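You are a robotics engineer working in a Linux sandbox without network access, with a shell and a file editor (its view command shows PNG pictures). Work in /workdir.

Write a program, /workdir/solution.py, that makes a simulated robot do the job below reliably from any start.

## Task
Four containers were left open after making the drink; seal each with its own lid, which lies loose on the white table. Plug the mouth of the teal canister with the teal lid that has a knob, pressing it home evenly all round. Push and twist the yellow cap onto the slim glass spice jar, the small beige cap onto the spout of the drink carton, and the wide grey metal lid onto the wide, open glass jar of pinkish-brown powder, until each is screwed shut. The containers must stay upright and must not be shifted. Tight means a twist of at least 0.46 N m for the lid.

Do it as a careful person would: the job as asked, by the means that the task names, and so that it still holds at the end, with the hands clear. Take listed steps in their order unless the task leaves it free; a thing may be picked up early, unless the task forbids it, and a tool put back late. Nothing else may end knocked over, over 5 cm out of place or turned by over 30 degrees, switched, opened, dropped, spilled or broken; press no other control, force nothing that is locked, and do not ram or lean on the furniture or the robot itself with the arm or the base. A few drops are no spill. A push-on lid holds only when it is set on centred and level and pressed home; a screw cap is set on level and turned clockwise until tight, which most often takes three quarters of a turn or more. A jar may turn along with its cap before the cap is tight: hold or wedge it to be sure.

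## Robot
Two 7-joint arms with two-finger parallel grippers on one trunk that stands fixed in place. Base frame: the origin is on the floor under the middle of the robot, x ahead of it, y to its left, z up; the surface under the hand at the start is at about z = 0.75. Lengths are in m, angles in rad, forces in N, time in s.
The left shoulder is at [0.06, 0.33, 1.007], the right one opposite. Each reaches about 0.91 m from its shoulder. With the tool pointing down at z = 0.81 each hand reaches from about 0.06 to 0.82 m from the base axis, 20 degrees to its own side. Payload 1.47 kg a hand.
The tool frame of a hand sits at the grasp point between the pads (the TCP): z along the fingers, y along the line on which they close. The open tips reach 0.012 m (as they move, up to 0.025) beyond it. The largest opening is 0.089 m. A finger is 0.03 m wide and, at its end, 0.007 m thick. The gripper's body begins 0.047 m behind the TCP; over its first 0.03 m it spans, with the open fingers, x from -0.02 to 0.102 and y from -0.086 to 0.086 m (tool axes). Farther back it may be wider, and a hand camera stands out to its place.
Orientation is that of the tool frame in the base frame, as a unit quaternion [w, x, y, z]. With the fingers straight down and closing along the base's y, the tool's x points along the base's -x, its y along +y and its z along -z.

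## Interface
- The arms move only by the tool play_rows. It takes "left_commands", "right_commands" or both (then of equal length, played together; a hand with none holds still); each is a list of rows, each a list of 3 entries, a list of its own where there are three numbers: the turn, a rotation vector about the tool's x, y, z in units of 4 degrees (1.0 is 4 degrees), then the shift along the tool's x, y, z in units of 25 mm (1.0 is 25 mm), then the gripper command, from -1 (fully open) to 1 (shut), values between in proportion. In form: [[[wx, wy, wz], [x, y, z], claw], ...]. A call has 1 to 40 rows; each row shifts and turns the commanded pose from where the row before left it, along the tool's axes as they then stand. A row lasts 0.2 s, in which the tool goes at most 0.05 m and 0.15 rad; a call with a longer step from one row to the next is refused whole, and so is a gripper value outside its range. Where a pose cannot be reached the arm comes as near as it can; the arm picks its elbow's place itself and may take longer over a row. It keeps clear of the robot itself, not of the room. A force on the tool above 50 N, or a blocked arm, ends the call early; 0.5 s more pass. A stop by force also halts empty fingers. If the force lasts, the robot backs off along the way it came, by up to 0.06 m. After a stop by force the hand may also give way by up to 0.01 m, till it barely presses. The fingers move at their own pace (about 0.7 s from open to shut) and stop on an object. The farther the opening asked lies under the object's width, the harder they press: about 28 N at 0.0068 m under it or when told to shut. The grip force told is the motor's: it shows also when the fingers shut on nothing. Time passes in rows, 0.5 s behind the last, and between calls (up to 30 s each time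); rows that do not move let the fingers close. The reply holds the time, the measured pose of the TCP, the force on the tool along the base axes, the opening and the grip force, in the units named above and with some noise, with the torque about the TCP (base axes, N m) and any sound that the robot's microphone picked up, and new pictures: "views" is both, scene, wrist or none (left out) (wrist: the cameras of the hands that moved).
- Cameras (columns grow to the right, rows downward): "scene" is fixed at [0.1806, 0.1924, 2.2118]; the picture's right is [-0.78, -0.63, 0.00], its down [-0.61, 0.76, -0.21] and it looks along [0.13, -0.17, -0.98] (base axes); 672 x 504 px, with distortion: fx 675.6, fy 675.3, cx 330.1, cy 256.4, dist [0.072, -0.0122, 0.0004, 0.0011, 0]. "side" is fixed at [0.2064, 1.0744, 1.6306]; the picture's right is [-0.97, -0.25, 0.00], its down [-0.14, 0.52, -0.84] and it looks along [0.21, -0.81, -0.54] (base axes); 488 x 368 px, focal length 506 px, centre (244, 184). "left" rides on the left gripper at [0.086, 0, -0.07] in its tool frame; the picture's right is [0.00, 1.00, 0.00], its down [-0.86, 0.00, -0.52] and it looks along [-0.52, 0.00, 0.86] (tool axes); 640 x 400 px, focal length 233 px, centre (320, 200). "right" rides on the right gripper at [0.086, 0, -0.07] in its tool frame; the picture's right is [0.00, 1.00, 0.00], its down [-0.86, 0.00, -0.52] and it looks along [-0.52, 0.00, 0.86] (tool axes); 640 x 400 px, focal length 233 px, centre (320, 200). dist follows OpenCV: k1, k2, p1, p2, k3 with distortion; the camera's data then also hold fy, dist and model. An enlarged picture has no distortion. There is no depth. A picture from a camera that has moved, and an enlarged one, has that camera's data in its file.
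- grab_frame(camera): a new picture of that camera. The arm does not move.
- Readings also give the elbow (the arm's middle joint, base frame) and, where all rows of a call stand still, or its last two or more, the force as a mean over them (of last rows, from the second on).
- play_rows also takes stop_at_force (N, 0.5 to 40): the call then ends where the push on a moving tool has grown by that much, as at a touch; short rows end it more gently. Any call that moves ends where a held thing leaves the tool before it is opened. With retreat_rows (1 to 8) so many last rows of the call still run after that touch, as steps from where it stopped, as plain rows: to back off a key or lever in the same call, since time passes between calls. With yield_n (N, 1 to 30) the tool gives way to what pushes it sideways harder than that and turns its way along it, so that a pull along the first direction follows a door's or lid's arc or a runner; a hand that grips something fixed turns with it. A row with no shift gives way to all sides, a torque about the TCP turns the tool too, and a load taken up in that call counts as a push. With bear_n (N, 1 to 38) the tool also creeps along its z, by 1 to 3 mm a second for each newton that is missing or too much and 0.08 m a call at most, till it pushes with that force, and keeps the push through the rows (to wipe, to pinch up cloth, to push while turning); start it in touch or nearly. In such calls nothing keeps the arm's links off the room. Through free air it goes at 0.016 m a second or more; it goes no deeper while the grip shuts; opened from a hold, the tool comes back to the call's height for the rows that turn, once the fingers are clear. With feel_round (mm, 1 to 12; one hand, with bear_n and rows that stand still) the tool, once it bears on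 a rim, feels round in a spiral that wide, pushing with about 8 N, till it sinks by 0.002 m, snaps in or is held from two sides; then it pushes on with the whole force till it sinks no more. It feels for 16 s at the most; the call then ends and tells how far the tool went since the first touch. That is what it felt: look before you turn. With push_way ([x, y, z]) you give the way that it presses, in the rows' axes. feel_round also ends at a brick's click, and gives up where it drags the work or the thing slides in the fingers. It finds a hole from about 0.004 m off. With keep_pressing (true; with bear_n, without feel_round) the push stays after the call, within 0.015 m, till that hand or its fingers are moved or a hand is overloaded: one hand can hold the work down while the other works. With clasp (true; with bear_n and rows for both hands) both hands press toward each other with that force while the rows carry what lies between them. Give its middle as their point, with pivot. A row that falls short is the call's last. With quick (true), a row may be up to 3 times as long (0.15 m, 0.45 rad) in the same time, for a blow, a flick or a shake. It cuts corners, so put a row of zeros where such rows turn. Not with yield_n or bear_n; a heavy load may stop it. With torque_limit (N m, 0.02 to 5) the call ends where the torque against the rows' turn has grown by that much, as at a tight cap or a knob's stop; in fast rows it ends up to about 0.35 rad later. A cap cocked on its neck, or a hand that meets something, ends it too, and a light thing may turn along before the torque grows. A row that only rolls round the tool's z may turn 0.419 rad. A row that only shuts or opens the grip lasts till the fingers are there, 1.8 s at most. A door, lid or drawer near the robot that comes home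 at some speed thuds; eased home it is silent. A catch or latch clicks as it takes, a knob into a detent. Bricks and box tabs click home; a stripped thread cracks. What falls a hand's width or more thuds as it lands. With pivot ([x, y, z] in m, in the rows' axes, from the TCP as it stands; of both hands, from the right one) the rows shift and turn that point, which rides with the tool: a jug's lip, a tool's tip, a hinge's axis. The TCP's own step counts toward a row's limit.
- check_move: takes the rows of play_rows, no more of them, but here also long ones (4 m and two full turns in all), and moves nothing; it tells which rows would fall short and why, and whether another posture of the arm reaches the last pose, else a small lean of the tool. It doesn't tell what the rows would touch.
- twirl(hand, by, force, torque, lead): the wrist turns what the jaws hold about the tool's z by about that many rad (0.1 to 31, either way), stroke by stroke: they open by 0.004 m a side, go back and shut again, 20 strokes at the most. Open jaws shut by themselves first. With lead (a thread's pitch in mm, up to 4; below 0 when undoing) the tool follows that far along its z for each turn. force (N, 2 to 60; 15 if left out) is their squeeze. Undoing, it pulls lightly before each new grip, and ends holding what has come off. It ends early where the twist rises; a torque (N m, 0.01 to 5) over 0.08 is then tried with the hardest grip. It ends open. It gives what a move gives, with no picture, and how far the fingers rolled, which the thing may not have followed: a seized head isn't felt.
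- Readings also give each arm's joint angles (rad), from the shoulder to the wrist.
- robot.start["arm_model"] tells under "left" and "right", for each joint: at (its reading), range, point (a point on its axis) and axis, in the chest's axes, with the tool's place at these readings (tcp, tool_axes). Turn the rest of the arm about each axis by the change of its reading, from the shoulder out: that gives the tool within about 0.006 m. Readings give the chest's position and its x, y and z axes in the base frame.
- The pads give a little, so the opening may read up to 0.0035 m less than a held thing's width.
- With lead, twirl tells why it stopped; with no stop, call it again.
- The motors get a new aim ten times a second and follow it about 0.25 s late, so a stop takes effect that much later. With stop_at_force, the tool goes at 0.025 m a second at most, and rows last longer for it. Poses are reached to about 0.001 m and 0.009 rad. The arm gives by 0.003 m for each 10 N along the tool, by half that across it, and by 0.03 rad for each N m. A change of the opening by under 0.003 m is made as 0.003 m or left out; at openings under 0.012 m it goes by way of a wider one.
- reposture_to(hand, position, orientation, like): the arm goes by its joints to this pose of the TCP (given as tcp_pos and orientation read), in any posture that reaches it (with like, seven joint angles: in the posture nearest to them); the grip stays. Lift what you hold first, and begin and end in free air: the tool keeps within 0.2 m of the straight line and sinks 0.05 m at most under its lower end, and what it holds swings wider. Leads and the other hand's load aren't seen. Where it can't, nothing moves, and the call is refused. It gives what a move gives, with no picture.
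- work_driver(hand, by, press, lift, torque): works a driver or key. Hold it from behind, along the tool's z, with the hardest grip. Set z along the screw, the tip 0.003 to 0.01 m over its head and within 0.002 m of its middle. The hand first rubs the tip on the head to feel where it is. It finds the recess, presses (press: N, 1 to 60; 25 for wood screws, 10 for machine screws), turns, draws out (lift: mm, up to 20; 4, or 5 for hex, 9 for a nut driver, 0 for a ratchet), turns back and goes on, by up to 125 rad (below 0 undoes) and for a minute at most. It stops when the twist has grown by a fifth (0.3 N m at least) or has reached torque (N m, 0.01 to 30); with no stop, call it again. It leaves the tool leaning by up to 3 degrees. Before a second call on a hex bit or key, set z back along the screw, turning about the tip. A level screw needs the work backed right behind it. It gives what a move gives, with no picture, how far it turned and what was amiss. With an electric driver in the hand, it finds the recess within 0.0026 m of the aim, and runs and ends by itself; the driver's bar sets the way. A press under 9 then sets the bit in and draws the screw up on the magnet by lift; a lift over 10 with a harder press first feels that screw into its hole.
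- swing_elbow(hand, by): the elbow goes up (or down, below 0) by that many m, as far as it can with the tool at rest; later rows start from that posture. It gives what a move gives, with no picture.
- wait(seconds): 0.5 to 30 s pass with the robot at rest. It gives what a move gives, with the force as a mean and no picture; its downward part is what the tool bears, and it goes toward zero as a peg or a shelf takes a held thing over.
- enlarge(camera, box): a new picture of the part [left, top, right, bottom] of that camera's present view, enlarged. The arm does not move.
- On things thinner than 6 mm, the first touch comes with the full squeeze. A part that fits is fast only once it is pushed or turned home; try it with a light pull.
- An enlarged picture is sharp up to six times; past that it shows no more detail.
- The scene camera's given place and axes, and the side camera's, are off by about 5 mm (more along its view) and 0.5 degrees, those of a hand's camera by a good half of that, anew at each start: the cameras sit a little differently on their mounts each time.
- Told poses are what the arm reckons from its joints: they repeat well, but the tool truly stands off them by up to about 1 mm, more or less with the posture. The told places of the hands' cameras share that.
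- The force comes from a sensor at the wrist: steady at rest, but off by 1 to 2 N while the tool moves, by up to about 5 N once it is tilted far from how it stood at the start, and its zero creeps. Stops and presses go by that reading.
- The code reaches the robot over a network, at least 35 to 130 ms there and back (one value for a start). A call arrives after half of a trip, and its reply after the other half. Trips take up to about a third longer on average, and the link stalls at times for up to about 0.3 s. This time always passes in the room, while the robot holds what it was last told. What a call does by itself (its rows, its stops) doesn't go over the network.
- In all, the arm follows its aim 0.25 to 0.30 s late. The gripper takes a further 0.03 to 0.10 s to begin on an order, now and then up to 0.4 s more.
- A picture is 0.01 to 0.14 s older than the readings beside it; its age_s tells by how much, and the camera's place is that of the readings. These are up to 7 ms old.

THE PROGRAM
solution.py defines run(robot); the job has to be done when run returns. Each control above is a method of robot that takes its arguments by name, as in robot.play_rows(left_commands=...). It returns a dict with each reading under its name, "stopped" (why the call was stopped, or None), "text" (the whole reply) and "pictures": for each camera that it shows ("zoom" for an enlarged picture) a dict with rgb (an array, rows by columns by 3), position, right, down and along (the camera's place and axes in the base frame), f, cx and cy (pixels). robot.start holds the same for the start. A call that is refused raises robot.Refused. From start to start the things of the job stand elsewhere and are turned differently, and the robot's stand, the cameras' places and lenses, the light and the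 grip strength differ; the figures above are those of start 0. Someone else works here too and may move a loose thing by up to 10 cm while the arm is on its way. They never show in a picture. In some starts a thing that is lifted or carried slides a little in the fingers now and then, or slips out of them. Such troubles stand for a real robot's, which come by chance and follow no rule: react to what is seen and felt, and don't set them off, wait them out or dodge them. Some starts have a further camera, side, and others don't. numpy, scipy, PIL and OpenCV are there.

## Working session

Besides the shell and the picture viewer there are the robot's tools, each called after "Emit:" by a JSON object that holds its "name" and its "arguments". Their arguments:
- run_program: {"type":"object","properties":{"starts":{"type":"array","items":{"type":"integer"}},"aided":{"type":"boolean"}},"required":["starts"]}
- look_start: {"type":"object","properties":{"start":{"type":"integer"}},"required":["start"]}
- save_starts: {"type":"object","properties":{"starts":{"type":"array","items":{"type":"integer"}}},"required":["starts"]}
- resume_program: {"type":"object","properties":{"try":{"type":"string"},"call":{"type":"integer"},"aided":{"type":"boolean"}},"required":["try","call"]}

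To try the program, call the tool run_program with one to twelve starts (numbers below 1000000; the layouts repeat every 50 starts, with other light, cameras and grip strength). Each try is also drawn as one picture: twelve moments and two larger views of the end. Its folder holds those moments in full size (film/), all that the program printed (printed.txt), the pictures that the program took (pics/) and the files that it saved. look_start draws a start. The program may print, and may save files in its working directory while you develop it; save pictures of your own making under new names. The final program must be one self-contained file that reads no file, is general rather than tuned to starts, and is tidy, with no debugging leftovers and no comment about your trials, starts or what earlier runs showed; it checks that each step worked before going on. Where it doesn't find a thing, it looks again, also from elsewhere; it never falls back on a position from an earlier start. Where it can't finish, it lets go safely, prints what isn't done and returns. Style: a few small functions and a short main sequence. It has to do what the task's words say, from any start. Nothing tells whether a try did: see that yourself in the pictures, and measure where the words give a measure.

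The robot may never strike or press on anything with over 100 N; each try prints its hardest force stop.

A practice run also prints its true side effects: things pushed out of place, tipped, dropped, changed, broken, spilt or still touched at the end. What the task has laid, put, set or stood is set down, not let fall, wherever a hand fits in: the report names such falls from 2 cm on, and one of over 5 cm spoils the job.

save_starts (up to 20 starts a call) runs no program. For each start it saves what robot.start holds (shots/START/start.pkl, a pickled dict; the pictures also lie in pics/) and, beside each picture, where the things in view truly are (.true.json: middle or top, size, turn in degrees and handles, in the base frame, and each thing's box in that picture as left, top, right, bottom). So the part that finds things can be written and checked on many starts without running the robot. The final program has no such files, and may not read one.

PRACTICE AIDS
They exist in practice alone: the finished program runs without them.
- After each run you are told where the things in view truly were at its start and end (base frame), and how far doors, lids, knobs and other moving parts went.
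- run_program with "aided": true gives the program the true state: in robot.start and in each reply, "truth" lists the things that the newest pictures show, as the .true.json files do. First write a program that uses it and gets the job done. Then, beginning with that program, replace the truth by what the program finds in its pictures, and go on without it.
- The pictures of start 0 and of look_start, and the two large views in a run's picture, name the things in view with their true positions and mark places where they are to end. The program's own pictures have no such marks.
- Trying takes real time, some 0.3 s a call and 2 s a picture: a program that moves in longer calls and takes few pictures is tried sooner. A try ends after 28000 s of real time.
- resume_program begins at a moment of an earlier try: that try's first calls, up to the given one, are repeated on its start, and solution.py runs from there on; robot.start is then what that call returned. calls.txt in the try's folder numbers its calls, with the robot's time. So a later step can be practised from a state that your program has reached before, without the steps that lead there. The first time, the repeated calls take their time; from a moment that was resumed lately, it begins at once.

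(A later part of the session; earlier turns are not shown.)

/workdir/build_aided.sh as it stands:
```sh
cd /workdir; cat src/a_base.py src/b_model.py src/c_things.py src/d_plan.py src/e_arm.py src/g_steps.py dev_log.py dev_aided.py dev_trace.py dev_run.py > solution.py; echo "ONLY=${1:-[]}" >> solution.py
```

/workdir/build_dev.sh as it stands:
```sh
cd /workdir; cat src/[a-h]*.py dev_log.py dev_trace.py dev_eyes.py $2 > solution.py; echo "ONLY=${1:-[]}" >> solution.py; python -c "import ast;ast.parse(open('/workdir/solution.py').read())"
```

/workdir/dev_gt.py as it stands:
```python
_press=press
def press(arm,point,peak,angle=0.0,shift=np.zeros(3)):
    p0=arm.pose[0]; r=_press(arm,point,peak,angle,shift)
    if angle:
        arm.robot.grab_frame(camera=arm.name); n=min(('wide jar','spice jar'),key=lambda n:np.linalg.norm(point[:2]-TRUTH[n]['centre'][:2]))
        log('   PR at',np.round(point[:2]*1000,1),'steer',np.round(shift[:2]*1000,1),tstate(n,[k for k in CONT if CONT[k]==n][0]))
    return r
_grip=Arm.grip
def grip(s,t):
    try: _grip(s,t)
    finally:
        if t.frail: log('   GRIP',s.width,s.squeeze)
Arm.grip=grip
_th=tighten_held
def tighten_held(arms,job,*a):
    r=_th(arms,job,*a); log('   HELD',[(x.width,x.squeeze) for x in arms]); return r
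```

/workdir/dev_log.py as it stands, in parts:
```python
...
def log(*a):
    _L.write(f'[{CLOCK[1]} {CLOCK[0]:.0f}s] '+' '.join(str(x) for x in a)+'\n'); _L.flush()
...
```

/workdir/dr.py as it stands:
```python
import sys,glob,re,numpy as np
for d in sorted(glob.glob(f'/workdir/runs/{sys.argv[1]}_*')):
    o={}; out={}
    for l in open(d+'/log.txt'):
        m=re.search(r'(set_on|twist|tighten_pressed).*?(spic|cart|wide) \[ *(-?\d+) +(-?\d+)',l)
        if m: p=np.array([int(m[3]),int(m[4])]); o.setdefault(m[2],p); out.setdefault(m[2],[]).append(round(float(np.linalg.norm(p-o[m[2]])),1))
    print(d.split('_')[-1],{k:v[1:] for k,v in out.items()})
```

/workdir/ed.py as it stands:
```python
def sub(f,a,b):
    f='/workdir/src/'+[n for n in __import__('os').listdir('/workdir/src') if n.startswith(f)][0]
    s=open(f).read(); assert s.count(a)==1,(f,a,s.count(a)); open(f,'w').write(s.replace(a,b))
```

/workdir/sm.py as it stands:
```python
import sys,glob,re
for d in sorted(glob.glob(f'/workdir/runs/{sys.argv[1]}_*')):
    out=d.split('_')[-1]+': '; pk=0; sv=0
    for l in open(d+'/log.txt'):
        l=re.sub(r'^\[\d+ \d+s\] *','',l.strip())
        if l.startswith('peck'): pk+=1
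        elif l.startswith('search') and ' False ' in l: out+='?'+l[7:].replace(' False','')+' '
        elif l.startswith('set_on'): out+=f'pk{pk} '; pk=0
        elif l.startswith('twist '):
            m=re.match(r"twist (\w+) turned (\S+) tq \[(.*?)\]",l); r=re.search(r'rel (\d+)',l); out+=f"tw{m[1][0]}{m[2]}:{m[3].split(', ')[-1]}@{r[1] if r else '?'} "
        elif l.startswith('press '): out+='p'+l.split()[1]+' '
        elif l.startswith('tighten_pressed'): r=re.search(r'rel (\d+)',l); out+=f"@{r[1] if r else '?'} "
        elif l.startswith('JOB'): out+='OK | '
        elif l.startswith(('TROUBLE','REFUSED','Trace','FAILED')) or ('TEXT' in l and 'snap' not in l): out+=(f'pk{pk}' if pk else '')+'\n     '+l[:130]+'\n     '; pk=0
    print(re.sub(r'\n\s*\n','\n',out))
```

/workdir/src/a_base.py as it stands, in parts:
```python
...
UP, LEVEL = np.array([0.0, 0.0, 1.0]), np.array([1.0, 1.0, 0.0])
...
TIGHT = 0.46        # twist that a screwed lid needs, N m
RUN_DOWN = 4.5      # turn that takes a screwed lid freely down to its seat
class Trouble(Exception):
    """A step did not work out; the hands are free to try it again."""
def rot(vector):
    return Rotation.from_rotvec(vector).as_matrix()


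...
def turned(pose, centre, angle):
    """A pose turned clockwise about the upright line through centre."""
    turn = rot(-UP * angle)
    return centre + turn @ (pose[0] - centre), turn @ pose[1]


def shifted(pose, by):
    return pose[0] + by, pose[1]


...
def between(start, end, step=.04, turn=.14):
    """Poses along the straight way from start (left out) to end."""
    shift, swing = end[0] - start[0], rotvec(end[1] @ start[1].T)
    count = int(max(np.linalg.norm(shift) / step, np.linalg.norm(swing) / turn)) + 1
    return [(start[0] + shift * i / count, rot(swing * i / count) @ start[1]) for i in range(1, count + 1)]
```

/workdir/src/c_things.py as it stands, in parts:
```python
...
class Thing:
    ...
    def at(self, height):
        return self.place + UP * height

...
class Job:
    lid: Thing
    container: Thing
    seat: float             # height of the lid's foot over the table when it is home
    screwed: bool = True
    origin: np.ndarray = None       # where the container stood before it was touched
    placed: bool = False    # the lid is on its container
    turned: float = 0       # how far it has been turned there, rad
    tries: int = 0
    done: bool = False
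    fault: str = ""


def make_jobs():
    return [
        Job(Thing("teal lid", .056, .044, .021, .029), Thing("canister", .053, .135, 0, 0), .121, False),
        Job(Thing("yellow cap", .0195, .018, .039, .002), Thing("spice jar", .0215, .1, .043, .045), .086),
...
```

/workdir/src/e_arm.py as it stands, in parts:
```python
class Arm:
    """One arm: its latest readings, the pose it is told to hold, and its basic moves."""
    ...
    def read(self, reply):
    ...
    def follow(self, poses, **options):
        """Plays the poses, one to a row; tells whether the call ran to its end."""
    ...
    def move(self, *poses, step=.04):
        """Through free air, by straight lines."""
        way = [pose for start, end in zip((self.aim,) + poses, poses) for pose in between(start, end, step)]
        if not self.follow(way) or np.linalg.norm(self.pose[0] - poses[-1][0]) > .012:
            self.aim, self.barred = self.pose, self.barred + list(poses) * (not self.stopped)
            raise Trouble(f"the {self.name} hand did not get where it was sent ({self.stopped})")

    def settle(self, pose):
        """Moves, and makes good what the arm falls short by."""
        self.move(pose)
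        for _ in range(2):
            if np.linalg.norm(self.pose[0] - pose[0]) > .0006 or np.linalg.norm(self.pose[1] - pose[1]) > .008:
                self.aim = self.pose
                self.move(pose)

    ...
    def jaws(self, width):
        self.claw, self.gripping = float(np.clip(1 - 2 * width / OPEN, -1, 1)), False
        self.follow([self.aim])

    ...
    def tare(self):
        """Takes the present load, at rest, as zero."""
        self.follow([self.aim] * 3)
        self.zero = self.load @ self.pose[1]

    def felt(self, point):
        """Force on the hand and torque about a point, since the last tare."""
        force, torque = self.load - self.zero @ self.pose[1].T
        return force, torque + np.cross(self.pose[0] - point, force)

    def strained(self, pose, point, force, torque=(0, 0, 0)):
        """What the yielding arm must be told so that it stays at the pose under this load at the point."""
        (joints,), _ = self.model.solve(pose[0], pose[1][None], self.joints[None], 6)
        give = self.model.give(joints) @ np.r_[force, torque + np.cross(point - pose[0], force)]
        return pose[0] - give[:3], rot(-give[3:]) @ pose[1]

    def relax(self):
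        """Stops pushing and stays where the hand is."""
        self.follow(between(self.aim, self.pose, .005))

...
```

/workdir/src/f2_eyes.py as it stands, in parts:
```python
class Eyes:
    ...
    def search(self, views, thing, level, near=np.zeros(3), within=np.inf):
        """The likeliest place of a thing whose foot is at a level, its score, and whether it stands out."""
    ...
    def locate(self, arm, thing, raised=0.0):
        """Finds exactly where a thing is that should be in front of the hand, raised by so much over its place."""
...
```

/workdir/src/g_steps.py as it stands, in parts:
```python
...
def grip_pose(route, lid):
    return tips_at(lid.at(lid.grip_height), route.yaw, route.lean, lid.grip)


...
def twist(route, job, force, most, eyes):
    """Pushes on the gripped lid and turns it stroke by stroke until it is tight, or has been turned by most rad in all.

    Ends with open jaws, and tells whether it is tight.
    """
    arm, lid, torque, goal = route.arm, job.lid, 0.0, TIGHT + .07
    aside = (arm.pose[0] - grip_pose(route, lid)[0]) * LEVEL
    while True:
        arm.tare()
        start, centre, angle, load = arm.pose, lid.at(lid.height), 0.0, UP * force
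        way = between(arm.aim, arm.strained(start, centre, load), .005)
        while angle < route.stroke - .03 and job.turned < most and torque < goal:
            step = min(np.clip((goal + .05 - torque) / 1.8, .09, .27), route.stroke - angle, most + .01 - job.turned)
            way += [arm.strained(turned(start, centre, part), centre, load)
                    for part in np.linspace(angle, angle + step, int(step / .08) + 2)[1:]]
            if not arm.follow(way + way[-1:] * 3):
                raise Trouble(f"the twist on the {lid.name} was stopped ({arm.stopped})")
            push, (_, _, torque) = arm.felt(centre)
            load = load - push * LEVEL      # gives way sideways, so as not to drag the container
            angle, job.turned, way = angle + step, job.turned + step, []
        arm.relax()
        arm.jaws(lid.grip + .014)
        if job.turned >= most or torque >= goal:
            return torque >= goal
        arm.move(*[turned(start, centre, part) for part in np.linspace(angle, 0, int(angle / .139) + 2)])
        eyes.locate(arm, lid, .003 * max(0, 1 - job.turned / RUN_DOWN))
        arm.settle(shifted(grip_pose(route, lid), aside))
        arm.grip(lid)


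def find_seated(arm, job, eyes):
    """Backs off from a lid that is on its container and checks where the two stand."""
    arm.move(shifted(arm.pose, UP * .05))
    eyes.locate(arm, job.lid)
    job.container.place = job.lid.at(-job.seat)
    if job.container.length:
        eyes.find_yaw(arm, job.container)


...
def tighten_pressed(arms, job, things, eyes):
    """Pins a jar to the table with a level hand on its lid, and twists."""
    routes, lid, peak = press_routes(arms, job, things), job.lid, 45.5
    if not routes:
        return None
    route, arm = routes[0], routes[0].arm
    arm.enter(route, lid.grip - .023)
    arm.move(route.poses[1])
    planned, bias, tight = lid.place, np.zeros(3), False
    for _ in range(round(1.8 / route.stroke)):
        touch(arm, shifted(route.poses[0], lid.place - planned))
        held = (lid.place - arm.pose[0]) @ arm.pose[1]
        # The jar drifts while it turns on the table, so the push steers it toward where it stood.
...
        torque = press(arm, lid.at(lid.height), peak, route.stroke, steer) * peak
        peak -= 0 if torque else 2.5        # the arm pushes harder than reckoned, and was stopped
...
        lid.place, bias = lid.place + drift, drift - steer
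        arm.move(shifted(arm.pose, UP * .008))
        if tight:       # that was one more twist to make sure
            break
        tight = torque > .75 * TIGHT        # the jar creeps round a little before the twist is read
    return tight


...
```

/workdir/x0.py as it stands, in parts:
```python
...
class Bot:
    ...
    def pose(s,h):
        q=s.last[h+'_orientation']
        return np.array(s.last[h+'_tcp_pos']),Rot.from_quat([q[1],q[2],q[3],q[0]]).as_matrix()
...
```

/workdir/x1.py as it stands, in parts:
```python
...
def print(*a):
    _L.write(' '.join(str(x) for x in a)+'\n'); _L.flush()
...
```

```bash
cd /workdir; python sm.py 052 | grep -v "heard: pop" | cut -c1-260; python dr.py 052; grep -h -E "GRIP|HELD" runs/052_*/log.txt | cut -d']' -f2- | tr -d '\n' | cut -c1-1500; echo; grep -h -E "PR at|press_routes" runs/052_start{23,50}/log.txt | cut -c1-170; awk '/plan_carry/{n++} n==2' runs/052_start78/log.txt | grep -E "plan|set_on|stroke|twist" | cut -c1-170
```

```text
start23: ?spice jar 0.11 [2. 1.] ?wide jar 0.13 [4. 1.] pk1 
     p-0.03 OK | pk2 twF4.5:0.03@118 twT4.8:0.58@104 OK | pk2 twF4.5:0.21@216 twT4.9:0.66@201 OK | pk2 twF4.5:-0.0@138 p0.23 p0.16 p0.51 p0.51 @123 OK | 
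start24: pk1 p-0.00 OK | pk6 twF4.5:0.01@211 twT5.0:0.59@195 OK | pk2 twF4.5:0.29@139 twT4.9:0.62@127 OK | pk2 twF4.5:0.13@148 p0.38 p0.30 @136 OK | 
start27: pk1 
     p0.01 OK | pk7 twF4.5:0.05@185 twT4.9:0.63@169 OK | pk3 twF4.5:0.2@303 twT5.4:0.63@288 OK | pk2 twF4.5:0.16@241 p0.31 p0.41 p0.35 @230 OK | 
start31: pk1 p-0.01 OK | pk2 twF4.5:0.01@84 twT4.8:0.54@71 OK | pk2 twF4.5:0.2@311 twT5.4:0.66@296 OK | pk2 twF4.5:0.27@64 p0.36 p0.24 @53 OK | 
start50: pk1 p-0.01 OK | pk13 twF4.5:0.05@201 twT4.8:0.59@189 OK | pk2 twF4.5:0.1@283 twT5.2:0.61@260 OK | pk7 twF4.5:-0.03@273 p0.02 p0.08 p0.28 p0.25 p0.07 p0.12 @259 
     TROUBLE grey lid False the grey lid is on, but did not prove to be tight
     
start52: ?canister 0.08 [2. 2.] pk1 p-0.00 OK | pk6 twF4.5:0.03@30 twT4.9:0.62@12 OK | pk4 twF4.5:0.17@21 twT4.9:0.56@5 OK | pk2 twF4.5:0.15@55 p0.36 p0.41 @44 OK | 
start62: pk2 p0.02 OK | pk3 twF4.5:0.2@100 twT4.8:0.75@88 OK | pk2 twF4.5:0.18@59 twT5.0:0.59@40 OK | 
     TEXT: play_rows ['stopped in row 4 (left hand): the held thing left the tool; the commanded pose is now the measured one']
     TROUBLE grey lid False the left hand did not get where it was sent (stopped in row 4 (left hand): the held thing left the tool; th
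     ?grey lid 0.08 [ 256. -119.] pk2 twF4.5:0.05@221 p0.08 p0.62 p0.03 @211 OK | 
start78: pk9 p0.01 OK | pk2 twF4.5:0.14@203 twT4.9:0.55@184 OK | pk4 twF4.5:-0.03@189 twT5.2:0.6@159 OK | pk2 twF4.5:0.01@311 p0.25 p0.20 p0.53 p0.53 @298 OK | 
start23 {'spic': [4.5, 5.1], 'cart': [0.0, 1.4], 'wide': [4.1, 6.0]}
start24 {'spic': [2.8, 5.8], 'cart': [0.0, 0.0], 'wide': [4.1, 4.2]}
start27 {'spic': [5.0, 5.4], 'cart': [0.0, 1.4], 'wide': [5.0, 4.0]}
start31 {'spic': [4.0, 4.1], 'cart': [2.0, 2.0], 'wide': [4.0, 2.2]}
start50 {'spic': [2.2, 2.8], 'cart': [4.5, 3.6], 'wide': [5.0, 6.4]}
start52 {'spic': [2.2, 3.2], 'cart': [1.0, 2.2], 'wide': [3.0, 7.2]}
start62 {'spic': [3.2, 3.2], 'cart': [3.0, 3.2], 'wide': [3.2, 2.8]}
start78 {'spic': [7.8, 7.2], 'cart': [1.4, 1.4], 'wide': [3.6, 7.1]}
    HELD [(0.0425, 27.1), (0.0527, 0.0)]    GRIP 0.0592 12.2    HELD [(0.0412, 0.0), (0.0592, 12.2)]    HELD [(0.0527, 0.2), (0.0425, 27.5)]    GRIP 0.0589 12.5    HELD [(0.0589, 12.5), (0.0412, 0.1)]    HELD [(0.0425, 28.5), (0.0528, 0.1)]    GRIP 0.0593 8.2    HELD [(0.0408, 0.1), (0.0593, 8.2)]    HELD [(0.0428, 28.0), (0.0528, 0.0)]    GRIP 0.0592 10.3    HELD [(0.0592, 10.3), (0.0412, 0.1)]    HELD [(0.0416, 27.7), (0.0529, 0.0)]    GRIP 0.0591 16.4    HELD [(0.0591, 16.4), (0.0413, 0.1)]    HELD [(0.0532, 0.0), (0.0428, 27.9)]    GRIP 0.0592 8.5    HELD [(0.0592, 8.5), (0.0412, 0.0)]    HELD [(0.0528, 0.0), (0.0424, 27.4)]    GRIP 0.0588 12.7    HELD [(0.0588, 12.7), (0.0412, 0.0)]    HELD [(0.0416, 27.7), (0.0528, 0.1)]    GRIP 0.0591 8.5    HELD [(0.0591, 8.5), (0.0413, 0.0)]

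[356 570s] press_routes l y-45 l0 s0.3 0.9
[370 599s]    PR at [839.9 276.4] steer [4.  2.1] wide [840 279 801] y140 t0 grey [840 279 849] y-91 t0 rel 129.0
[382 621s]    PR at [841.4 279.7] steer [ 4.  -2.5] wide [844 284 801] y127 t0 grey [844 284 849] y-108 t0 rel 125.0
[392 640s]    PR at [846.3 283.6] steer [-1.7 -4. ] wide [844 283 801] y114 t0 grey [844 283 849] y-123 t0 rel 123.0
[403 660s]    PR at [846.4 282.7] steer [-2.8 -4. ] wide [843 283 801] y99 t0 grey [843 283 849] y-138 t0 rel 123.0
[429 627s] press_routes l y35 l0 s0.3 0.9
[444 654s]    PR at [780.9 102.1] steer [ 4. -4.] wide [783 106 801] y-24 t0 grey [783 106 849] y-119 t0 rel 265.0
[456 675s]    PR at [784.1 103.1] steer [ 2.5 -4. ] wide [787 105 801] y-35 t0 grey [787 105 849] y-135 t0 rel 260.0
[468 696s]    PR at [786.2 102.1] steer [-0. -4.] wide [788 102 801] y-52 t0 grey [788 102 849] y-152 t0 rel 260.0
[480 717s]    PR at [785.2  98.9] steer [ 1.6 -1.5] wide [789 102 801] y-66 t0 grey [789 102 849] y-166 t0 rel 260.0
[492 737s]    PR at [785.1  99.7] steer [ 2.4 -3.9] wide [791 100 801] y-81 t0 grey [791 100 849] y178 t0 rel 259.0
[504 758s]    PR at [788.1  99.4] steer [-2.9 -4. ] wide [788  96 801] y-97 t0 grey [788  96 849] y162 t0 rel 259.0
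[85 114s] plan_carry l y224 l0.6 s0.0 2.1 | l y310 l0.6 s1.4 1.3 z0.91
[109 146s] set_on spic [537 196 800] y-82 t0
[121 166s]    locate yellow cap [-0.1  0.3] 0.71 stroke spic [536 194 800] y-88 t0 yell [536 194 847] y-85 t0 rel 3.0
[137 189s]    locate yellow cap [-0.3 -0.2] 0.70 stroke spic [534 193 800] y-95 t0 yell [534 193 846] y-165 t0 rel 290.0
[153 212s]    locate yellow cap [-0.4 -0.1] 0.70 stroke spic [532 191 800] y-105 t0 yell [532 191 845] y115 t0 rel 220.0
[162 225s] twist False turned 4.5 tq [0.29, 0.29, 0.25, 0.08, 0.14] spic [531 191 800] y-106 t0 yell [531 191 845] y97 t0 rel 203.0
[167 231s] plan_teamwork l y-120 l1.25 s0.0 -0.1 | r y80 l0.6 s0.6 1.0
[190 267s] twist True turned 4.9 tq [0.41, 0.55] spic [531 192 800] y-106 t0 yell [530 192 845] y78 t0 rel 184.0
```

```bash
cd /workdir; cat sm2.py | head -20; python sm2.py 050; python sm2.py 052
```

```text
import sys,glob,re
res={}
for d in sorted(sum((glob.glob(f'/workdir/runs/{a}_*') for a in sys.argv[1:]),[])):
    txt=open(d+'/log.txt').read(); 
    if 'left the tool' in txt and d.endswith(('12','15')): continue
    rel0=None; ly=-90
    for l in txt.split('\n'):
        l=re.sub(r'^\[\d+ \d+s\] *','',l)
        m=re.match(r'plan_carry \w y(\d+) .*\| \w y(\d+)',l)
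        if m: dy=int(m[2])-int(m[1])
        m=re.match(r'TROUBLE.*grey \[.*\] y(-?\d+)',l)
        if m: ly=int(m[1])
        m=re.match(r'set_on (\w+) .* y(-?\d+)',l)
        if m: name=m[1]; rel0=(ly if name=='wide' else -90)+dy-int(m[2]); row=[]; res.setdefault(name,[]).append((d[14:],row))
        m=re.match(r'(twist|tighten_pressed).* rel (\d+)',l)
        if m and rel0 is not None:
            t=re.search(r'(\S+)\] \w{4} \[',l); row.append(f"{(rel0-int(m[2]))%360}"+(f':{t[1]}' if t else 'P'))
for n,r in res.items():
    if n!='cani': print(n,' | '.join(a.replace('_start','/')[1:]+' '+' '.join(b) for a,b in r))
spic 50/12 243:-0.0 257:0.56 | 50/2 245:0.08 257:0.54 | 50/20 99:0.02 107P | 50/22 243:0.09 257:[0.56 | 50/23 244:0.08 257:[0.64 | 50/24 58:0.01 84:0.56 | 50/25 301:0.02 314:0.57 | 50/27 240:0.02 258:0.58 | 50/28 242:0.02 260:0.7 | 50/30 244:0.05 261:0.67 | 50/31 243:0.03 260:0.61 | 50/33 245:0.07 258:[0.59
cart 50/12 254:0.2 271:0.55 | 50/2 250:0.1 271:0.61 | 50/20 247:0.08 269:0.56 | 50/22 256:0.23 273:0.6 | 50/23 54:0.09 71:0.62 | 50/24 168:0.21 183:0.55 | 50/25 256:0.2 271:0.68 | 50/27 164:0.05 184:0.59 | 50/28 253:0.03 273:0.6 | 50/30 253:0.04 271:0.57 | 50/31 166:0.07 165:0.07 165:0.07 165:0.07 166:0.07 183:0.19 | 50/33 249:0.1 271:0.61
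wide 50/12 240:0.05 257P | 50/2 249:0.14 261P | 50/20 130:0.13 142P | 50/22 238:0.04 260P | 50/23 224:0.03 258P | 50/24 175:0.06 199P | 50/25 240:0.02 257P | 50/27 245:0.14 256P | 50/28 251:0.08 268P | 50/30 245:0.09 256P | 50/31 100:0.19 113P | 50/33 174:0.05 199P
spic 52/23 243:0.03 257:[0.58 | 52/24 70:0.01 86:0.59 | 52/27 243:0.05 259:0.63 | 52/31 241:0.01 254:[0.54 | 52/50 243:0.05 255:0.59 | 52/52 237:0.03 255:0.62 | 52/62 243:0.2 255:0.75 | 52/78 235:0.14 254:0.55
cart 52/23 56:0.21 71:0.66 | 52/24 171:0.29 183:0.62 | 52/27 169:0.2 184:0.63 | 52/31 168:0.2 183:0.66 | 52/50 75:0.1 98:0.61 | 52/52 246:0.17 262:0.56 | 52/62 252:0.18 271:0.59 | 52/78 256:-0.03 286:0.6
wide 52/23 242:-0.0 257P | 52/24 187:0.13 199P | 52/27 245:0.16 256P | 52/31 101:0.27 112P | 52/50 242:-0.03 256P | 52/52 240:0.15 251P | 52/62 257:0.05 267P | 52/78 247:0.01 260P
```

```bash
cd /workdir; python - <<'E'
from ed import sub
sub('g','''        start, centre, angle, load = arm.pose, lid.at(lid.height), 0.0, UP * force
        way = between(arm.aim, arm.strained(start, centre, load), .005)
''','''        start, centre, angle, load = arm.pose, lid.at(lid.height), 0.0, np.outer([force, 0], UP)
        way = between(arm.aim, arm.strained(start, centre, *load), .005)
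''')
sub('g','turned(start, centre, part), centre, load)','turned(start, centre, part), centre, *load)')
sub('g','''            push, (_, _, torque) = arm.felt(centre)
            load = load - push * LEVEL      # gives way sideways, so as not to drag the container
            angle, job.turned, way = angle + step, job.turned + step, []
''','''            felt = np.array(arm.felt(centre))
            load = load - felt * LEVEL      # gives way, so as not to drag or tilt the container
            angle, job.turned, torque, way = angle + step, job.turned + step, felt[1, 2], []
''')
E
cat >> dev_gt.py <<'E'
_f2=Arm.felt
def felt2(s,p):
    r=_f2(s,p); s.hist=(getattr(s,'hist',[])+[f'{np.hypot(*r[0][:2]):.1f}/{np.hypot(*r[1][:2]):.2f}'])[-18:]; return r
Arm.felt=felt2
_tw=twist
def twist(rt,*a):
    rt.arm.hist=[]; r=_tw(rt,*a); log('   WR',' '.join(rt.arm.hist)); return r
E
sh build_dev.sh "[]" dev_gt.py
```

```text
(no output)
```

Emit:
{"name": "run_program", "arguments": {"starts": [78,23,27,101,103,104,106,108,111,113], "aided": true}}

```text
start 78: the program ran to its end; ended at 630 s after 420 calls; force stops 0; side effects: none; picture: runs/053_start78/film.png
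truly, at the start (base frame, m): canister middle [0.407, -0.044, 0.817], turned -95.0 degrees; spice jar middle [0.537, 0.197, 0.8], turned -82.0 degrees; almond drink carton middle [0.609, -0.113, 0.851], turned 128.0 degrees; carob jar middle [0.882, 0.24, 0.801], turned -14.0 degrees; lid middle [0.455, -0.23, 0.755], turned -90.0 degrees
truly, at the end (base frame, m): canister middle [0.407, -0.044, 0.817], turned -95.0 degrees; spice jar middle [0.533, 0.196, 0.8], turned -99.0 degrees; almond drink carton middle [0.608, -0.114, 0.851], turned 121.0 degrees; carob jar middle [0.881, 0.243, 0.801], turned -36.0 degrees
truly, parts that move: syrup bottle flip lid turns from 0 (shut) to 150 (open) degrees: -0 at the start, -0 to -0 on the way, -0 at the end; kitchen scale tare button slides from 0 (shut) to 2 (open) mm: -0 at the start, -0 to -0 on the way, -0 at the end
canister: sealed
spice jar: sealed
carton: sealed
wide jar: sealed

start 23: the program ran to its end; ended at 717 s after 446 calls; force stops 0; side effects: none; picture: runs/053_start23/film.png
truly, at the start (base frame, m): canister middle [0.354, -0.011, 0.817], turned 90.0 degrees; spice jar middle [0.334, 0.19, 0.8], turned -148.0 degrees; almond drink carton middle [0.436, -0.149, 0.851], turned -59.0 degrees; carob jar middle [0.845, 0.277, 0.801], turned 164.0 degrees; lid middle [0.45, 0.243, 0.759], turned -90.0 degrees; lid middle [0.53, 0.333, 0.757], turned -90.0 degrees; lid middle [0.6, 0.063, 0.772], turned -90.0 degrees; kitchen scale tare button middle [0.522, 0.44, 0.769], slid to -0.0 (shut 0.0, open 0.002); lid middle [0.38, -0.257, 0.755], turned -90.0 degrees
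truly, at the end (base frame, m): canister middle [0.354, -0.011, 0.817], turned 90.0 degrees; spice jar middle [0.334, 0.187, 0.8], turned -163.0 degrees; almond drink carton middle [0.437, -0.149, 0.851], turned -61.0 degrees; carob jar middle [0.845, 0.287, 0.801], turned 84.0 degrees; lid middle [0.437, -0.149, 0.951], turned 141.0 degrees; lid middle [0.334, 0.187, 0.845], turned -59.0 degrees
truly, parts that move: kitchen scale tare button slides from 0 (shut) to 2 (open) mm: -0 at the start, -0 to -0 on the way, -0 at the end; syrup bottle flip lid turns from 0 (shut) to 150 (open) degrees: -0 at the start, -0 to -0 on the way, -0 at the end
canister: sealed
spice jar: sealed
carton: sealed
wide jar: sealed

start 27: the program ran to its end; ended at 626 s after 415 calls; force stops 0; side effects: none; picture: runs/053_start27/film.png
truly, at the start (base frame, m): canister middle [0.702, -0.149, 0.817], turned -150.0 degrees; spice jar middle [0.538, 0.302, 0.8], turned -129.0 degrees; almond drink carton middle [0.367, -0.151, 0.851], turned -174.0 degrees; carob jar middle [0.741, 0.255, 0.801], turned 144.0 degrees; lid middle [0.55, 0.209, 0.759], turned -90.0 degrees
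truly, at the end (base frame, m): canister middle [0.702, -0.149, 0.817], turned -150.0 degrees; spice jar middle [0.531, 0.3, 0.8], turned -155.0 degrees; almond drink carton middle [0.364, -0.149, 0.851], turned -179.0 degrees; carob jar middle [0.742, 0.254, 0.801], turned 112.0 degrees; lid middle [0.364, -0.149, 0.951], turned 109.0 degrees; lid middle [0.531, 0.3, 0.845], turned 15.0 degrees
truly, parts that move: kitchen scale tare button slides from 0 (shut) to 2 (open) mm: -0 at the start, -0 to -0 on the way, -0 at the end; syrup bottle flip lid turns from 0 (shut) to 150 (open) degrees: -0 at the start, -0 to -0 on the way, -0 at the end
canister: sealed
spice jar: sealed
carton: sealed
wide jar: sealed

start 101: the program ran to its end; ended at 707 s after 465 calls; force stops 1, the hardest at 50 N; side effects: none; picture: runs/053_start101/film.png
truly, at the start (base frame, m): canister middle [0.412, 0.208, 0.817], turned 117.0 degrees; spice jar middle [0.422, 0.096, 0.8], turned 167.0 degrees; almond drink carton middle [0.344, -0.147, 0.851], turned -139.0 degrees; carob jar middle [0.762, 0.26, 0.801], turned 161.0 degrees; lid middle [0.55, 0.268, 0.759], turned -90.0 degrees; lid middle [0.48, -0.232, 0.755], turned -90.0 degrees; lid middle [0.63, 0.358, 0.757], turned -90.0 degrees
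truly, at the end (base frame, m): canister middle [0.412, 0.207, 0.817], turned 117.0 degrees; spice jar middle [0.425, 0.094, 0.8], turned 151.0 degrees; almond drink carton middle [0.341, -0.146, 0.851], turned -149.0 degrees; carob jar middle [0.763, 0.264, 0.801], turned 133.0 degrees; lid middle [0.341, -0.146, 0.951], turned 76.0 degrees; lid middle [0.412, 0.207, 0.894], turned -91.0 degrees
truly, parts that move: kitchen scale tare button slides from 0 (shut) to 2 (open) mm: -0 at the start, -0 to -0 on the way, -0 at the end; syrup bottle flip lid turns from 0 (shut) to 150 (open) degrees: -0 at the start, -0 to -0 on the way, -0 at the end
canister: sealed
spice jar: sealed
carton: sealed
wide jar: sealed

start 103: the program ran to its end; ended at 631 s after 414 calls; force stops 0; side effects: none; picture: runs/053_start103/film.png
truly, at the start (base frame, m): canister middle [0.397, -0.083, 0.817], turned -64.0 degrees; spice jar middle [0.427, 0.182, 0.8], turned 40.0 degrees; almond drink carton middle [0.597, -0.148, 0.851], turned 130.0 degrees; carob jar middle [0.84, 0.169, 0.801], turned -68.0 degrees; lid middle [0.43, -0.254, 0.755], turned -90.0 degrees; lid middle [0.5, 0.246, 0.759], turned -90.0 degrees
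truly, at the end (base frame, m): canister middle [0.396, -0.083, 0.817], turned -64.0 degrees; spice jar middle [0.425, 0.178, 0.8], turned 22.0 degrees; almond drink carton middle [0.596, -0.148, 0.851], turned 126.0 degrees; carob jar middle [0.842, 0.162, 0.801], turned -122.0 degrees
truly, parts that move: syrup bottle flip lid turns from 0 (shut) to 150 (open) degrees: -0 at the start, -0 to -0 on the way, -0 at the end; kitchen scale tare button slides from 0 (shut) to 2 (open) mm: -0 at the start, -0 to -0 on the way, -0 at the end
canister: sealed
spice jar: sealed
carton: sealed
wide jar: sealed

start 104: the program ran to its end; ended at 845 s after 531 calls; force stops 0; side effects: none; picture: runs/053_start104/film.png
truly, at the start (base frame, m): canister middle [0.276, -0.153, 0.817], turned 52.0 degrees; spice jar middle [0.546, -0.009, 0.8], turned -5.0 degrees; almond drink carton middle [0.267, -0.412, 0.851], turned -62.0 degrees; carob jar middle [0.842, 0.022, 0.801], turned -77.0 degrees; lid middle [0.53, 0.153, 0.757], turned -90.0 degrees; lid middle [0.45, 0.063, 0.759], turned -90.0 degrees; kitchen scale tare button middle [0.522, 0.24, 0.769], slid to -0.0 (shut 0.0, open 0.002); lid middle [0.6, -0.117, 0.772], turned -90.0 degrees; kitchen scale middle [0.605, 0.3, 0.759], turned -87.0 degrees; small dish middle [0.725, -0.117, 0.763], turned -90.0 degrees; syrup bottle flip lid middle [0.925, -0.08, 0.921], turned to -0.0 degrees (shut 0.0, open 150.0); lid middle [0.9, 0.23, 0.859], turned -82.0 degrees
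truly, at the end (base frame, m): canister middle [0.275, -0.154, 0.817], turned 52.0 degrees; spice jar middle [0.548, -0.008, 0.8], turned -25.0 degrees; almond drink carton middle [0.268, -0.411, 0.851], turned -68.0 degrees; carob jar middle [0.841, 0.025, 0.801], turned -139.0 degrees; lid middle [0.268, -0.411, 0.951], turned 22.0 degrees; lid middle [0.275, -0.154, 0.893], turned 24.0 degrees
truly, parts that move: kitchen scale tare button slides from 0 (shut) to 2 (open) mm: -0 at the start, -0 to -0 on the way, -0 at the end; syrup bottle flip lid turns from 0 (shut) to 150 (open) degrees: -0 at the start, -0 to -0 on the way, -0 at the end
canister: sealed
spice jar: sealed
carton: sealed
wide jar: sealed

start 106: the program ran to its end; ended at 675 s after 422 calls; force stops 0; side effects: none; picture: runs/053_start106/film.png
truly, at the start (base frame, m): canister middle [0.289, -0.202, 0.817], turned -176.0 degrees; spice jar middle [0.549, 0.167, 0.8], turned 137.0 degrees; almond drink carton middle [0.445, -0.179, 0.851], turned 56.0 degrees; carob jar middle [0.854, 0.263, 0.801], turned 45.0 degrees; lid middle [0.406, -0.28, 0.755], turned -90.0 degrees; lid middle [0.626, 0.04, 0.772], turned -90.0 degrees; lid middle [0.476, 0.22, 0.759], turned -90.0 degrees
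truly, at the end (base frame, m): canister middle [0.289, -0.202, 0.817], turned -176.0 degrees; spice jar middle [0.548, 0.17, 0.8], turned 116.0 degrees; almond drink carton middle [0.442, -0.18, 0.851], turned 49.0 degrees; carob jar middle [0.856, 0.274, 0.801], turned -39.0 degrees; lid middle [0.289, -0.202, 0.894], turned 54.0 degrees; lid middle [0.442, -0.18, 0.951], turned -5.0 degrees
truly, parts that move: syrup bottle flip lid turns from 0 (shut) to 150 (open) degrees: -0 at the start, -0 to -0 on the way, -0 at the end; kitchen scale tare button slides from 0 (shut) to 2 (open) mm: -0 at the start, -0 to -0 on the way, -0 at the end
canister: sealed
spice jar: sealed
carton: sealed
wide jar: sealed

start 108: the program ran to its end; ended at 644 s after 421 calls; force stops 1, the hardest at 50 N; side effects: none; picture: runs/053_start108/film.png
truly, at the start (base frame, m): canister middle [0.413, 0.032, 0.817], turned -13.0 degrees; spice jar middle [0.573, 0.207, 0.8], turned 53.0 degrees; almond drink carton middle [0.616, -0.164, 0.851], turned 68.0 degrees; carob jar middle [0.874, 0.236, 0.801], turned 38.0 degrees; lid middle [0.504, 0.22, 0.759], turned -90.0 degrees; lid middle [0.434, -0.28, 0.755], turned -90.0 degrees; lid middle [0.654, 0.04, 0.772], turned -90.0 degrees; lid middle [0.584, 0.31, 0.757], turned -90.0 degrees
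truly, at the end (base frame, m): canister middle [0.413, 0.032, 0.817], turned -13.0 degrees; spice jar middle [0.574, 0.207, 0.8], turned 40.0 degrees; almond drink carton middle [0.614, -0.164, 0.851], turned 57.0 degrees; carob jar middle [0.87, 0.242, 0.801], turned 6.0 degrees
truly, parts that move: kitchen scale tare button slides from 0 (shut) to 2 (open) mm: -0 at the start, -0 to -0 on the way, -0 at the end; syrup bottle flip lid turns from 0 (shut) to 150 (open) degrees: -0 at the start, -0 to -0 on the way, -0 at the end
canister: sealed
spice jar: sealed
carton: sealed
wide jar: sealed

start 111: the program ran to its end; ended at 628 s after 409 calls; force stops 0; side effects: none; picture: runs/053_start111/film.png
truly, at the start (base frame, m): canister middle [0.449, -0.004, 0.817], turned 7.0 degrees; spice jar middle [0.611, 0.205, 0.8], turned -6.0 degrees; almond drink carton middle [0.383, -0.194, 0.851], turned 52.0 degrees; carob jar middle [0.779, 0.176, 0.801], turned 10.0 degrees; lid middle [0.529, 0.22, 0.759], turned -90.0 degrees
truly, at the end (base frame, m): canister middle [0.449, -0.005, 0.817], turned 7.0 degrees; spice jar middle [0.61, 0.205, 0.8], turned -19.0 degrees; almond drink carton middle [0.383, -0.196, 0.851], turned 48.0 degrees; carob jar middle [0.78, 0.179, 0.801], turned -56.0 degrees; lid middle [0.383, -0.196, 0.951], turned 54.0 degrees
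truly, parts that move: syrup bottle flip lid turns from 0 (shut) to 150 (open) degrees: -0 at the start, -0 to -0 on the way, -0 at the end; kitchen scale tare button slides from 0 (shut) to 2 (open) mm: -0 at the start, -0 to -0 on the way, -0 at the end
canister: sealed
spice jar: sealed
carton: sealed
wide jar: sealed

start 113: the program ran to its end; ended at 654 s after 412 calls; force stops 0; side effects: none; picture: runs/053_start113/film.png
truly, at the start (base frame, m): canister middle [0.492, -0.129, 0.817], turned 121.0 degrees; spice jar middle [0.477, 0.118, 0.8], turned -101.0 degrees; almond drink carton middle [0.726, -0.273, 0.851], turned -25.0 degrees; carob jar middle [0.75, 0.271, 0.801], turned -102.0 degrees; lid middle [0.538, 0.17, 0.759], turned -90.0 degrees; lid middle [0.618, 0.26, 0.757], turned -90.0 degrees; lid middle [0.468, -0.33, 0.755], turned -90.0 degrees; kitchen scale tare button middle [0.572, 0.39, 0.769], slid to -0.0 (shut 0.0, open 0.002)
truly, at the end (base frame, m): canister middle [0.492, -0.128, 0.817], turned 122.0 degrees; spice jar middle [0.48, 0.118, 0.8], turned -114.0 degrees; almond drink carton middle [0.726, -0.274, 0.851], turned -29.0 degrees; carob jar middle [0.75, 0.273, 0.801], turned -169.0 degrees
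truly, parts that move: kitchen scale tare button slides from 0 (shut) to 2 (open) mm: -0 at the start, -0 to -0 on the way, -0 at the end; syrup bottle flip lid turns from 0 (shut) to 150 (open) degrees: -0 at the start, -0 to -0 on the way, -0 at the end
canister: sealed
spice jar: sealed
carton: sealed
wide jar: sealed
```

```bash
cd /workdir; python sm.py 053 | grep -v "heard: pop" | cut -c1-240; python dr.py 053; grep -h -E "PR at|press_routes" runs/053_start{23,106}/log.txt | cut -c1-150; grep -h "WR" runs/053_start{27,106}/log.txt | cut -c1-220
```

```text
start101: ?canister 0.12 [-1. -5.] pk1 p0.03 OK | pk8 twF4.5:-0.01@107 twT4.8:0.56@92 OK | pk2 twF4.5:0.09@247 twT5.1:0.53@225 OK | pk2 twF4.5:0.17@224 p0.54 
     TEXT: play_rows ['stops so far: 1, the hardest at 50 N', 'stopped in row 16 (left hand): the force on the tool passed its limit at
     p0.00 @212 OK | 
start103: pk1 
     p0.02 OK | pk2 twF4.5:0.0@263 twT4.9:0.68@245 OK | pk8 twF4.5:0.17@130 twT5.0:0.59@116 OK | pk2 twF4.5:0.16@351 p0.10 p0.58 p0.42 @327 OK | 
start104: ?spice jar 0.12 [0. 2.] ?carton 0.12 [0. 3.] pk1 p-0.01 OK | pk2 twF4.5:0.04@60 twT4.9:0.6@45 OK | pk8 twF4.5:0.22@104 twT4.9:0.58@90 OK | pk2 twF4.5:0.09@100 p0.27 p0.14 p0.28 p0.31 p0.28 p0.07 p0.42 p0.19 @89 OK | 
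start106: pk1 p0.03 OK | pk2 twF4.5:0.06@107 twT5.0:0.59@91 OK | pk2 twF4.5:0.1@326 twT4.9:0.55@306 OK | pk2 twF4.5:-0.05@105 p0.25 p0.23 p0.23 p0.42 p0.38 @80 OK | 
start108: pk1 p0.04 OK | pk2 twF4.5:0.08@30 twT4.8:0.6@17 OK | pk6 twF4.5:0.22@193 twT4.9:0.57@177 OK | pk2 twF4.5:-0.14@46 p0.15 
     TEXT: play_rows ['stops so far: 1, the hardest at 50 N', 'stopped in row 1 (left hand): the force on the tool passed its limit at 
     p0.04 p0.55 p0.57 @33 OK | 
start111: pk1 
     p0.03 OK | pk2 twF4.5:0.03@278 twT4.8:0.61@265 OK | pk2 twF4.5:0.27@18 twT4.9:0.58@6 OK | pk2 twF4.5:0.1@160 p0.15 p0.22 p0.37 p0.26 @148 OK | 
start113: pk1 
     p0.01 OK | pk4 twF4.5:-0.0@127 twT4.8:0.57@113 OK | pk2 twF4.5:0.12@38 twT4.9:0.58@24 OK | pk3 twF4.5:0.13@156 p0.17 p0.29 p0.47 p0.40 @145 OK | 
start23: ?spice jar 0.11 [2. 1.] ?wide jar 0.13 [4. 1.] pk1 p-0.01 OK | pk6 twF4.5:0.02@117 twT4.8:0.6@104 OK | pk2 twF4.5:0.24@216 twT4.9:0.67@202 OK | pk2 twF4.5:0.01@139 p0.17 p0.33 p0.26 p0.43 p0.57 @122 OK | 
start27: ?canister 0.11 [0. 1.] pk1 
     p0.03 OK | pk7 twF4.5:0.02@187 twT5.0:0.63@170 OK | pk2 twF4.5:0.11@309 twT5.1:0.53@288 OK | pk2 twF4.5:0.14@212 p0.40 p0.42 @202 OK | 
start78: pk1 p-0.03 OK | pk7 twF4.5:0.12@199 twT4.8:0.54@185 OK | pk2 twF4.5:0.15@192 twT5.4:0.68@174 OK | pk2 twF4.5:-0.02@311 p0.41 p0.27 @304 OK | 
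start101 {'spic': [0.0, 2.2], 'cart': [4.1, 3.0], 'wide': [2.0, 5.1]}
start103 {'spic': [4.5, 3.6], 'cart': [0.0, 1.0], 'wide': [9.4, 7.3]}
start104 {'spic': [2.2, 2.8], 'cart': [1.0, 1.4], 'wide': [3.2, 3.2]}
start106 {'spic': [1.4, 3.2], 'cart': [3.0, 2.2], 'wide': [8.9, 12.4]}
start108 {'spic': [0.0, 1.4], 'cart': [2.8, 2.0], 'wide': [4.0, 5.8]}
start111 {'spic': [2.2, 1.4], 'cart': [1.0, 1.0], 'wide': [3.2, 4.1]}
start113 {'spic': [1.4, 1.0], 'cart': [1.0, 1.0], 'wide': [5.1, 3.0]}
start23 {'spic': [4.1, 4.1], 'cart': [0.0, 0.0], 'wide': [8.2, 10.0]}
start27 {'spic': [7.1, 6.3], 'cart': [2.2, 4.2], 'wide': [1.0, 2.2]}
start78 {'spic': [3.2, 2.8], 'cart': [2.2, 1.4], 'wide': [2.2, 3.2]}
[382 597s] press_routes l y-45 l0 s0.3 0.9
[396 625s]    PR at [837.1 276.8] steer [4.  1.5] wide [837 278 801] y141 t0 grey [837 278 849] y-91 t0 rel 128.0
[408 646s]    PR at [839.9 278.1] steer [4.  0.4] wide [839 282 801] y128 t0 grey [839 282 849] y-107 t0 rel 125.0
[419 667s]    PR at [840.1 281.9] steer [ 4. -4.] wide [842 286 801] y112 t0 grey [842 286 849] y-124 t0 rel 124.0
[431 688s]    PR at [843.3 285.5] steer [ 2.7 -4. ] wide [845 288 802] y99 t0 grey [845 288 849] y-137 t0 rel 124.0
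[442 708s]    PR at [846.6 285.8] steer [-1.8 -4. ] wide [845 287 801] y84 t0 grey [845 287 849] y-154 t0 rel 122.0
[358 554s] press_routes l y-40 l0 s0.3 0.9
[372 583s]    PR at [846.7 266. ] steer [ 4.  -0.5] wide [846 268 802] y15 t0 grey [846 268 849] y107 t0 rel 92.0
[384 604s]    PR at [848.  266.2] steer [ 4.  -1.3] wide [848 270 802] y6 t0 grey [848 270 849] y90 t0 rel 84.0
[394 623s]    PR at [849.9 269.1] steer [ 4. -4.] wide [852 275 802] y-8 t0 grey [852 275 849] y74 t0 rel 82.0
[406 643s]    PR at [853.5 272.9] steer [ 1.6 -4. ] wide [856 277 801] y-23 t0 grey [856 277 849] y58 t0 rel 81.0
[418 664s]    PR at [856.1 275.2] steer [-2.3 -4. ] wide [856 274 801] y-39 t0 grey [856 274 849] y41 t0 rel 80.0
[160 234s]    WR 1.6/0.11 0.4/0.14 0.7/0.17 1.1/0.12 1.2/0.07 1.6/0.07 1.1/0.05 1.6/0.04 1.5/0.04 1.0/0.07 2.1/0.17 1.7/0.08 2.3/0.03 1.9/0.16 0.8/0.13 1.1/0.03 1.8/0.06 1.4/0.07
[191 284s]    WR 1.5/0.08 1.6/0.13 2.3/0.09
[271 405s]    WR 1.3/0.13 1.8/0.23 2.1/0.07 2.0/0.06 2.6/0.12 1.1/0.34 3.4/0.27 0.9/0.20 3.2/0.24 1.0/0.09 2.2/0.12 1.5/0.11 0.7/0.15 0.9/0.11 2.2/0.10 2.1/0.11 3.2/0.07 1.1/0.25
[303 448s]    WR 1.6/0.13 1.1/0.16 1.9/0.05 1.5/0.07
[379 564s]    WR 0.7/0.13 0.7/0.10 1.5/0.15 0.2/0.15 1.5/0.22 0.6/0.10 1.9/0.22 0.8/0.07 0.8/0.10 2.5/0.24 1.0/0.15 1.2/0.14 0.3/0.17 1.4/0.16 4.2/0.01 1.3/0.08 0.7/0.13 0.9/0.09
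[129 204s]    WR 0.8/0.11 0.9/0.12 0.8/0.14 0.4/0.06 0.4/0.13 0.4/0.09 1.0/0.01 0.6/0.03 0.4/0.06 1.0/0.11 0.8/0.12 0.3/0.07 0.6/0.05 1.4/0.09 0.3/0.03 1.3/0.07 2.2/0.16 0.4/0.03
[160 252s]    WR 1.3/0.11 0.7/0.09 1.1/0.20
[243 373s]    WR 1.1/0.10 1.8/0.04 1.6/0.11 1.2/0.03 1.5/0.14 1.8/0.18 2.2/0.10 2.9/0.11 1.9/0.02 2.1/0.10 1.2/0.16 3.0/0.21 2.3/0.04 1.9/0.09 1.4/0.10 1.6/0.08 1.2/0.14 0.6/0.04
[274 419s]    WR 1.0/0.12 1.8/0.21
[353 546s]    WR 2.0/0.08 4.2/0.12 4.6/0.16 3.9/0.18 1.3/0.00 1.3/0.24 4.0/0.23 3.5/0.31 2.4/0.24 2.0/0.25 1.0/0.18 2.2/0.09 1.9/0.27 2.1/0.19 1.2/0.09 0.4/0.11 2.0/0.26 0.9/0.17
```

```bash
cd /workdir; cat > st.py <<'E'
import sys,glob,re,numpy as np
X=[];Y=[]
for d in sorted(sum([glob.glob(f'/workdir/runs/{g}_*') for g in sys.argv[1:]],[])):
    prev=None
    for l in open(d+'/log.txt'):
        m=re.search(r'wide \[ *(-?\d+) +(-?\d+) +\d+\] y(-?\d+)',l)
        h=re.search(r'press_routes \w y(-?\d+)',l)
        if h: hd=np.exp(1j*np.radians(int(h[1])))
        if not m: continue
        p=complex(int(m[1]),int(m[2])); y=int(m[3])
        s=re.search(r'steer \[(.*?)\]',l)
        if s and (prev[1]-y)%360>9 and (prev[1]-y)%360<40: X.append([complex(*map(float,s[1].split())),hd]); Y.append(p-prev[0])
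        prev=(p,y)
X=np.array(X);Y=np.array(Y)
for cols in ([0],[0,1]):
    g=np.linalg.lstsq(X[:,cols],Y,rcond=None)[0]; print(len(Y),np.abs(g).round(2),np.degrees(np.angle(g)).round(),'rms',np.sqrt(np.mean(abs(Y)**2)).round(1),np.sqrt(np.mean(abs(Y-X[:,cols]@g)**2)).round(1))
E
python st.py 052 053
```

```text
29 [0.58] [51.] rms 3.6 2.5
29 [0.76 1.85] [ 41. 154.] rms 3.6 2.0
```

```bash
cd /workdir; python - <<'E'
from ed import sub
s=open('src/g_steps.py').read()
a=s.index('    arm, lid, torque, goal = route.arm'); b=s.index('def find_seated')
s=s[:a]+'''    arm, lid, torque, goal = route.arm, job.lid, 0.0, TIGHT + .07
    aside = (arm.pose[0] - grip_pose(route, lid)[0]) * LEVEL
    while True:
        arm.tare()
        start, centre, angle = arm.pose, lid.at(lid.height), 0.0
        way = between(arm.aim, arm.strained(start, centre, UP * force), .005)
        while angle < route.stroke - .03 and job.turned < most - .01 and torque < goal:
            careful = np.clip((goal + .05 - torque) / 1.8, .09, .27)
            step = min(max(careful, RUN_DOWN - job.turned), route.stroke - angle)
            way += [arm.strained(turned(start, centre, part), centre, UP * force)
                    for part in np.linspace(angle, angle + step, int(step / .08) + 2)[1:]]
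            if not arm.follow(way + way[-1:] * 3):
                raise Trouble(f"the twist on the {lid.name} was stopped ({arm.stopped})")
            angle, job.turned, torque, way = angle + step, job.turned + step, arm.felt(centre)[1][2], []
        arm.relax()
        arm.jaws(lid.grip + .014)
        if job.turned >= most - .01 or torque >= goal:
            return torque >= goal
        arm.move(*[turned(start, centre, part) for part in np.linspace(angle, 0, int(angle / .139) + 2)])
        eyes.locate(arm, lid, .003 * max(0, 1 - job.turned / RUN_DOWN))
        arm.settle(shifted(grip_pose(route, lid), aside))
        arm.grip(lid)
        if force and np.linalg.norm(job.crept()) > .002:        # a container that is not held must not wander off
            arm.move(shifted(arm.aim, -job.crept()))
            lid.place = lid.place - job.crept()


'''+s[b:]
open('src/g_steps.py','w').write(s)
sub('g','planned, bias, tight = lid.place, np.zeros(3), False','planned, tight = lid.place, False')
sub('g','''        # The jar drifts while it turns on the table, so the push steers it toward where it stood.
        steer = np.clip(job.origin - lid.place - bias, -.004, .004) * LEVEL
''','''        steer = rot(UP * -.8) @ -job.crept()        # a jar that spins on the table goes to the left of where it is steered
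''')
sub('g','''        drift = (arm.pose[0] + arm.pose[1] @ held - lid.place) * LEVEL
        lid.place, bias = lid.place + drift, drift - steer
''','''        lid.place = lid.place + (arm.pose[0] + arm.pose[1] @ held - lid.place) * LEVEL
''')
sub('c','''    fault: str = ""
''','''    fault: str = ""

    def crept(self):
        """How far the container has crept under its lid; no more than is made good in one go."""
        return np.clip(self.lid.place - self.origin, -.004, .004) * LEVEL
''')
E
python - <<'E'
s=open('/workdir/dev_gt.py').read(); open('/workdir/dev_gt.py','w').write(s[:s.index('_grip=Arm.grip')])
E
sh build_dev.sh "[]" dev_gt.py; grep -n "relax\|def press" src/g_steps.py; grep -h "stopped in row" runs/053_*/log.txt | cut -c1-200;  sed -n '/press_routes/,$p' runs/053_start108/log.txt | cut -c1-120 | head -12
```

```text
113:        arm.relax()
144:def press(arm, point, peak, angle=0.0, shift=np.zeros(3)):
172:    arm.relax()
176:def press_home(route, job, eyes):
[459 698s]    TEXT: play_rows ['stops so far: 1, the hardest at 50 N', 'stopped in row 16 (left hand): the force on the tool passed its limit at 50 N (the readings are from after the stop); the comman
[392 596s]    TEXT: play_rows ['stops so far: 1, the hardest at 50 N', 'stopped in row 1 (left hand): the force on the tool passed its limit at 50 N (the readings are from after the stop); the command
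[366 548s] press_routes l y-40 l0 s0.1 0.8
[375 564s] touch 0.4
[380 577s] press 0.15
[381 577s]    PR at [870.5 235.2] steer [ 3.8 -0.5] wide [869 239 802] y20 t0 grey [870 239 849] y61 t0 rel 41.0
[387 584s] touch -1.1
[392 596s]    TEXT: play_rows ['stops so far: 1, the hardest at 50 N', 'stopped in row 1 (left hand): the force on the t
[392 596s] press 0.04
[393 596s]    PR at [871.  236.7] steer [ 4. -4.] wide [871 241 802] y15 t1 grey [872 240 850] y53 t1 rel 38.0
[399 603s] touch 0.2
[404 616s] press 0.55
[405 616s]    PR at [874.4 237.9] steer [ 0.6 -4. ] wide [870 242 802] y12 t0 grey [870 242 849] y46 t0 rel 34.0
[411 623s] touch 0.2
```

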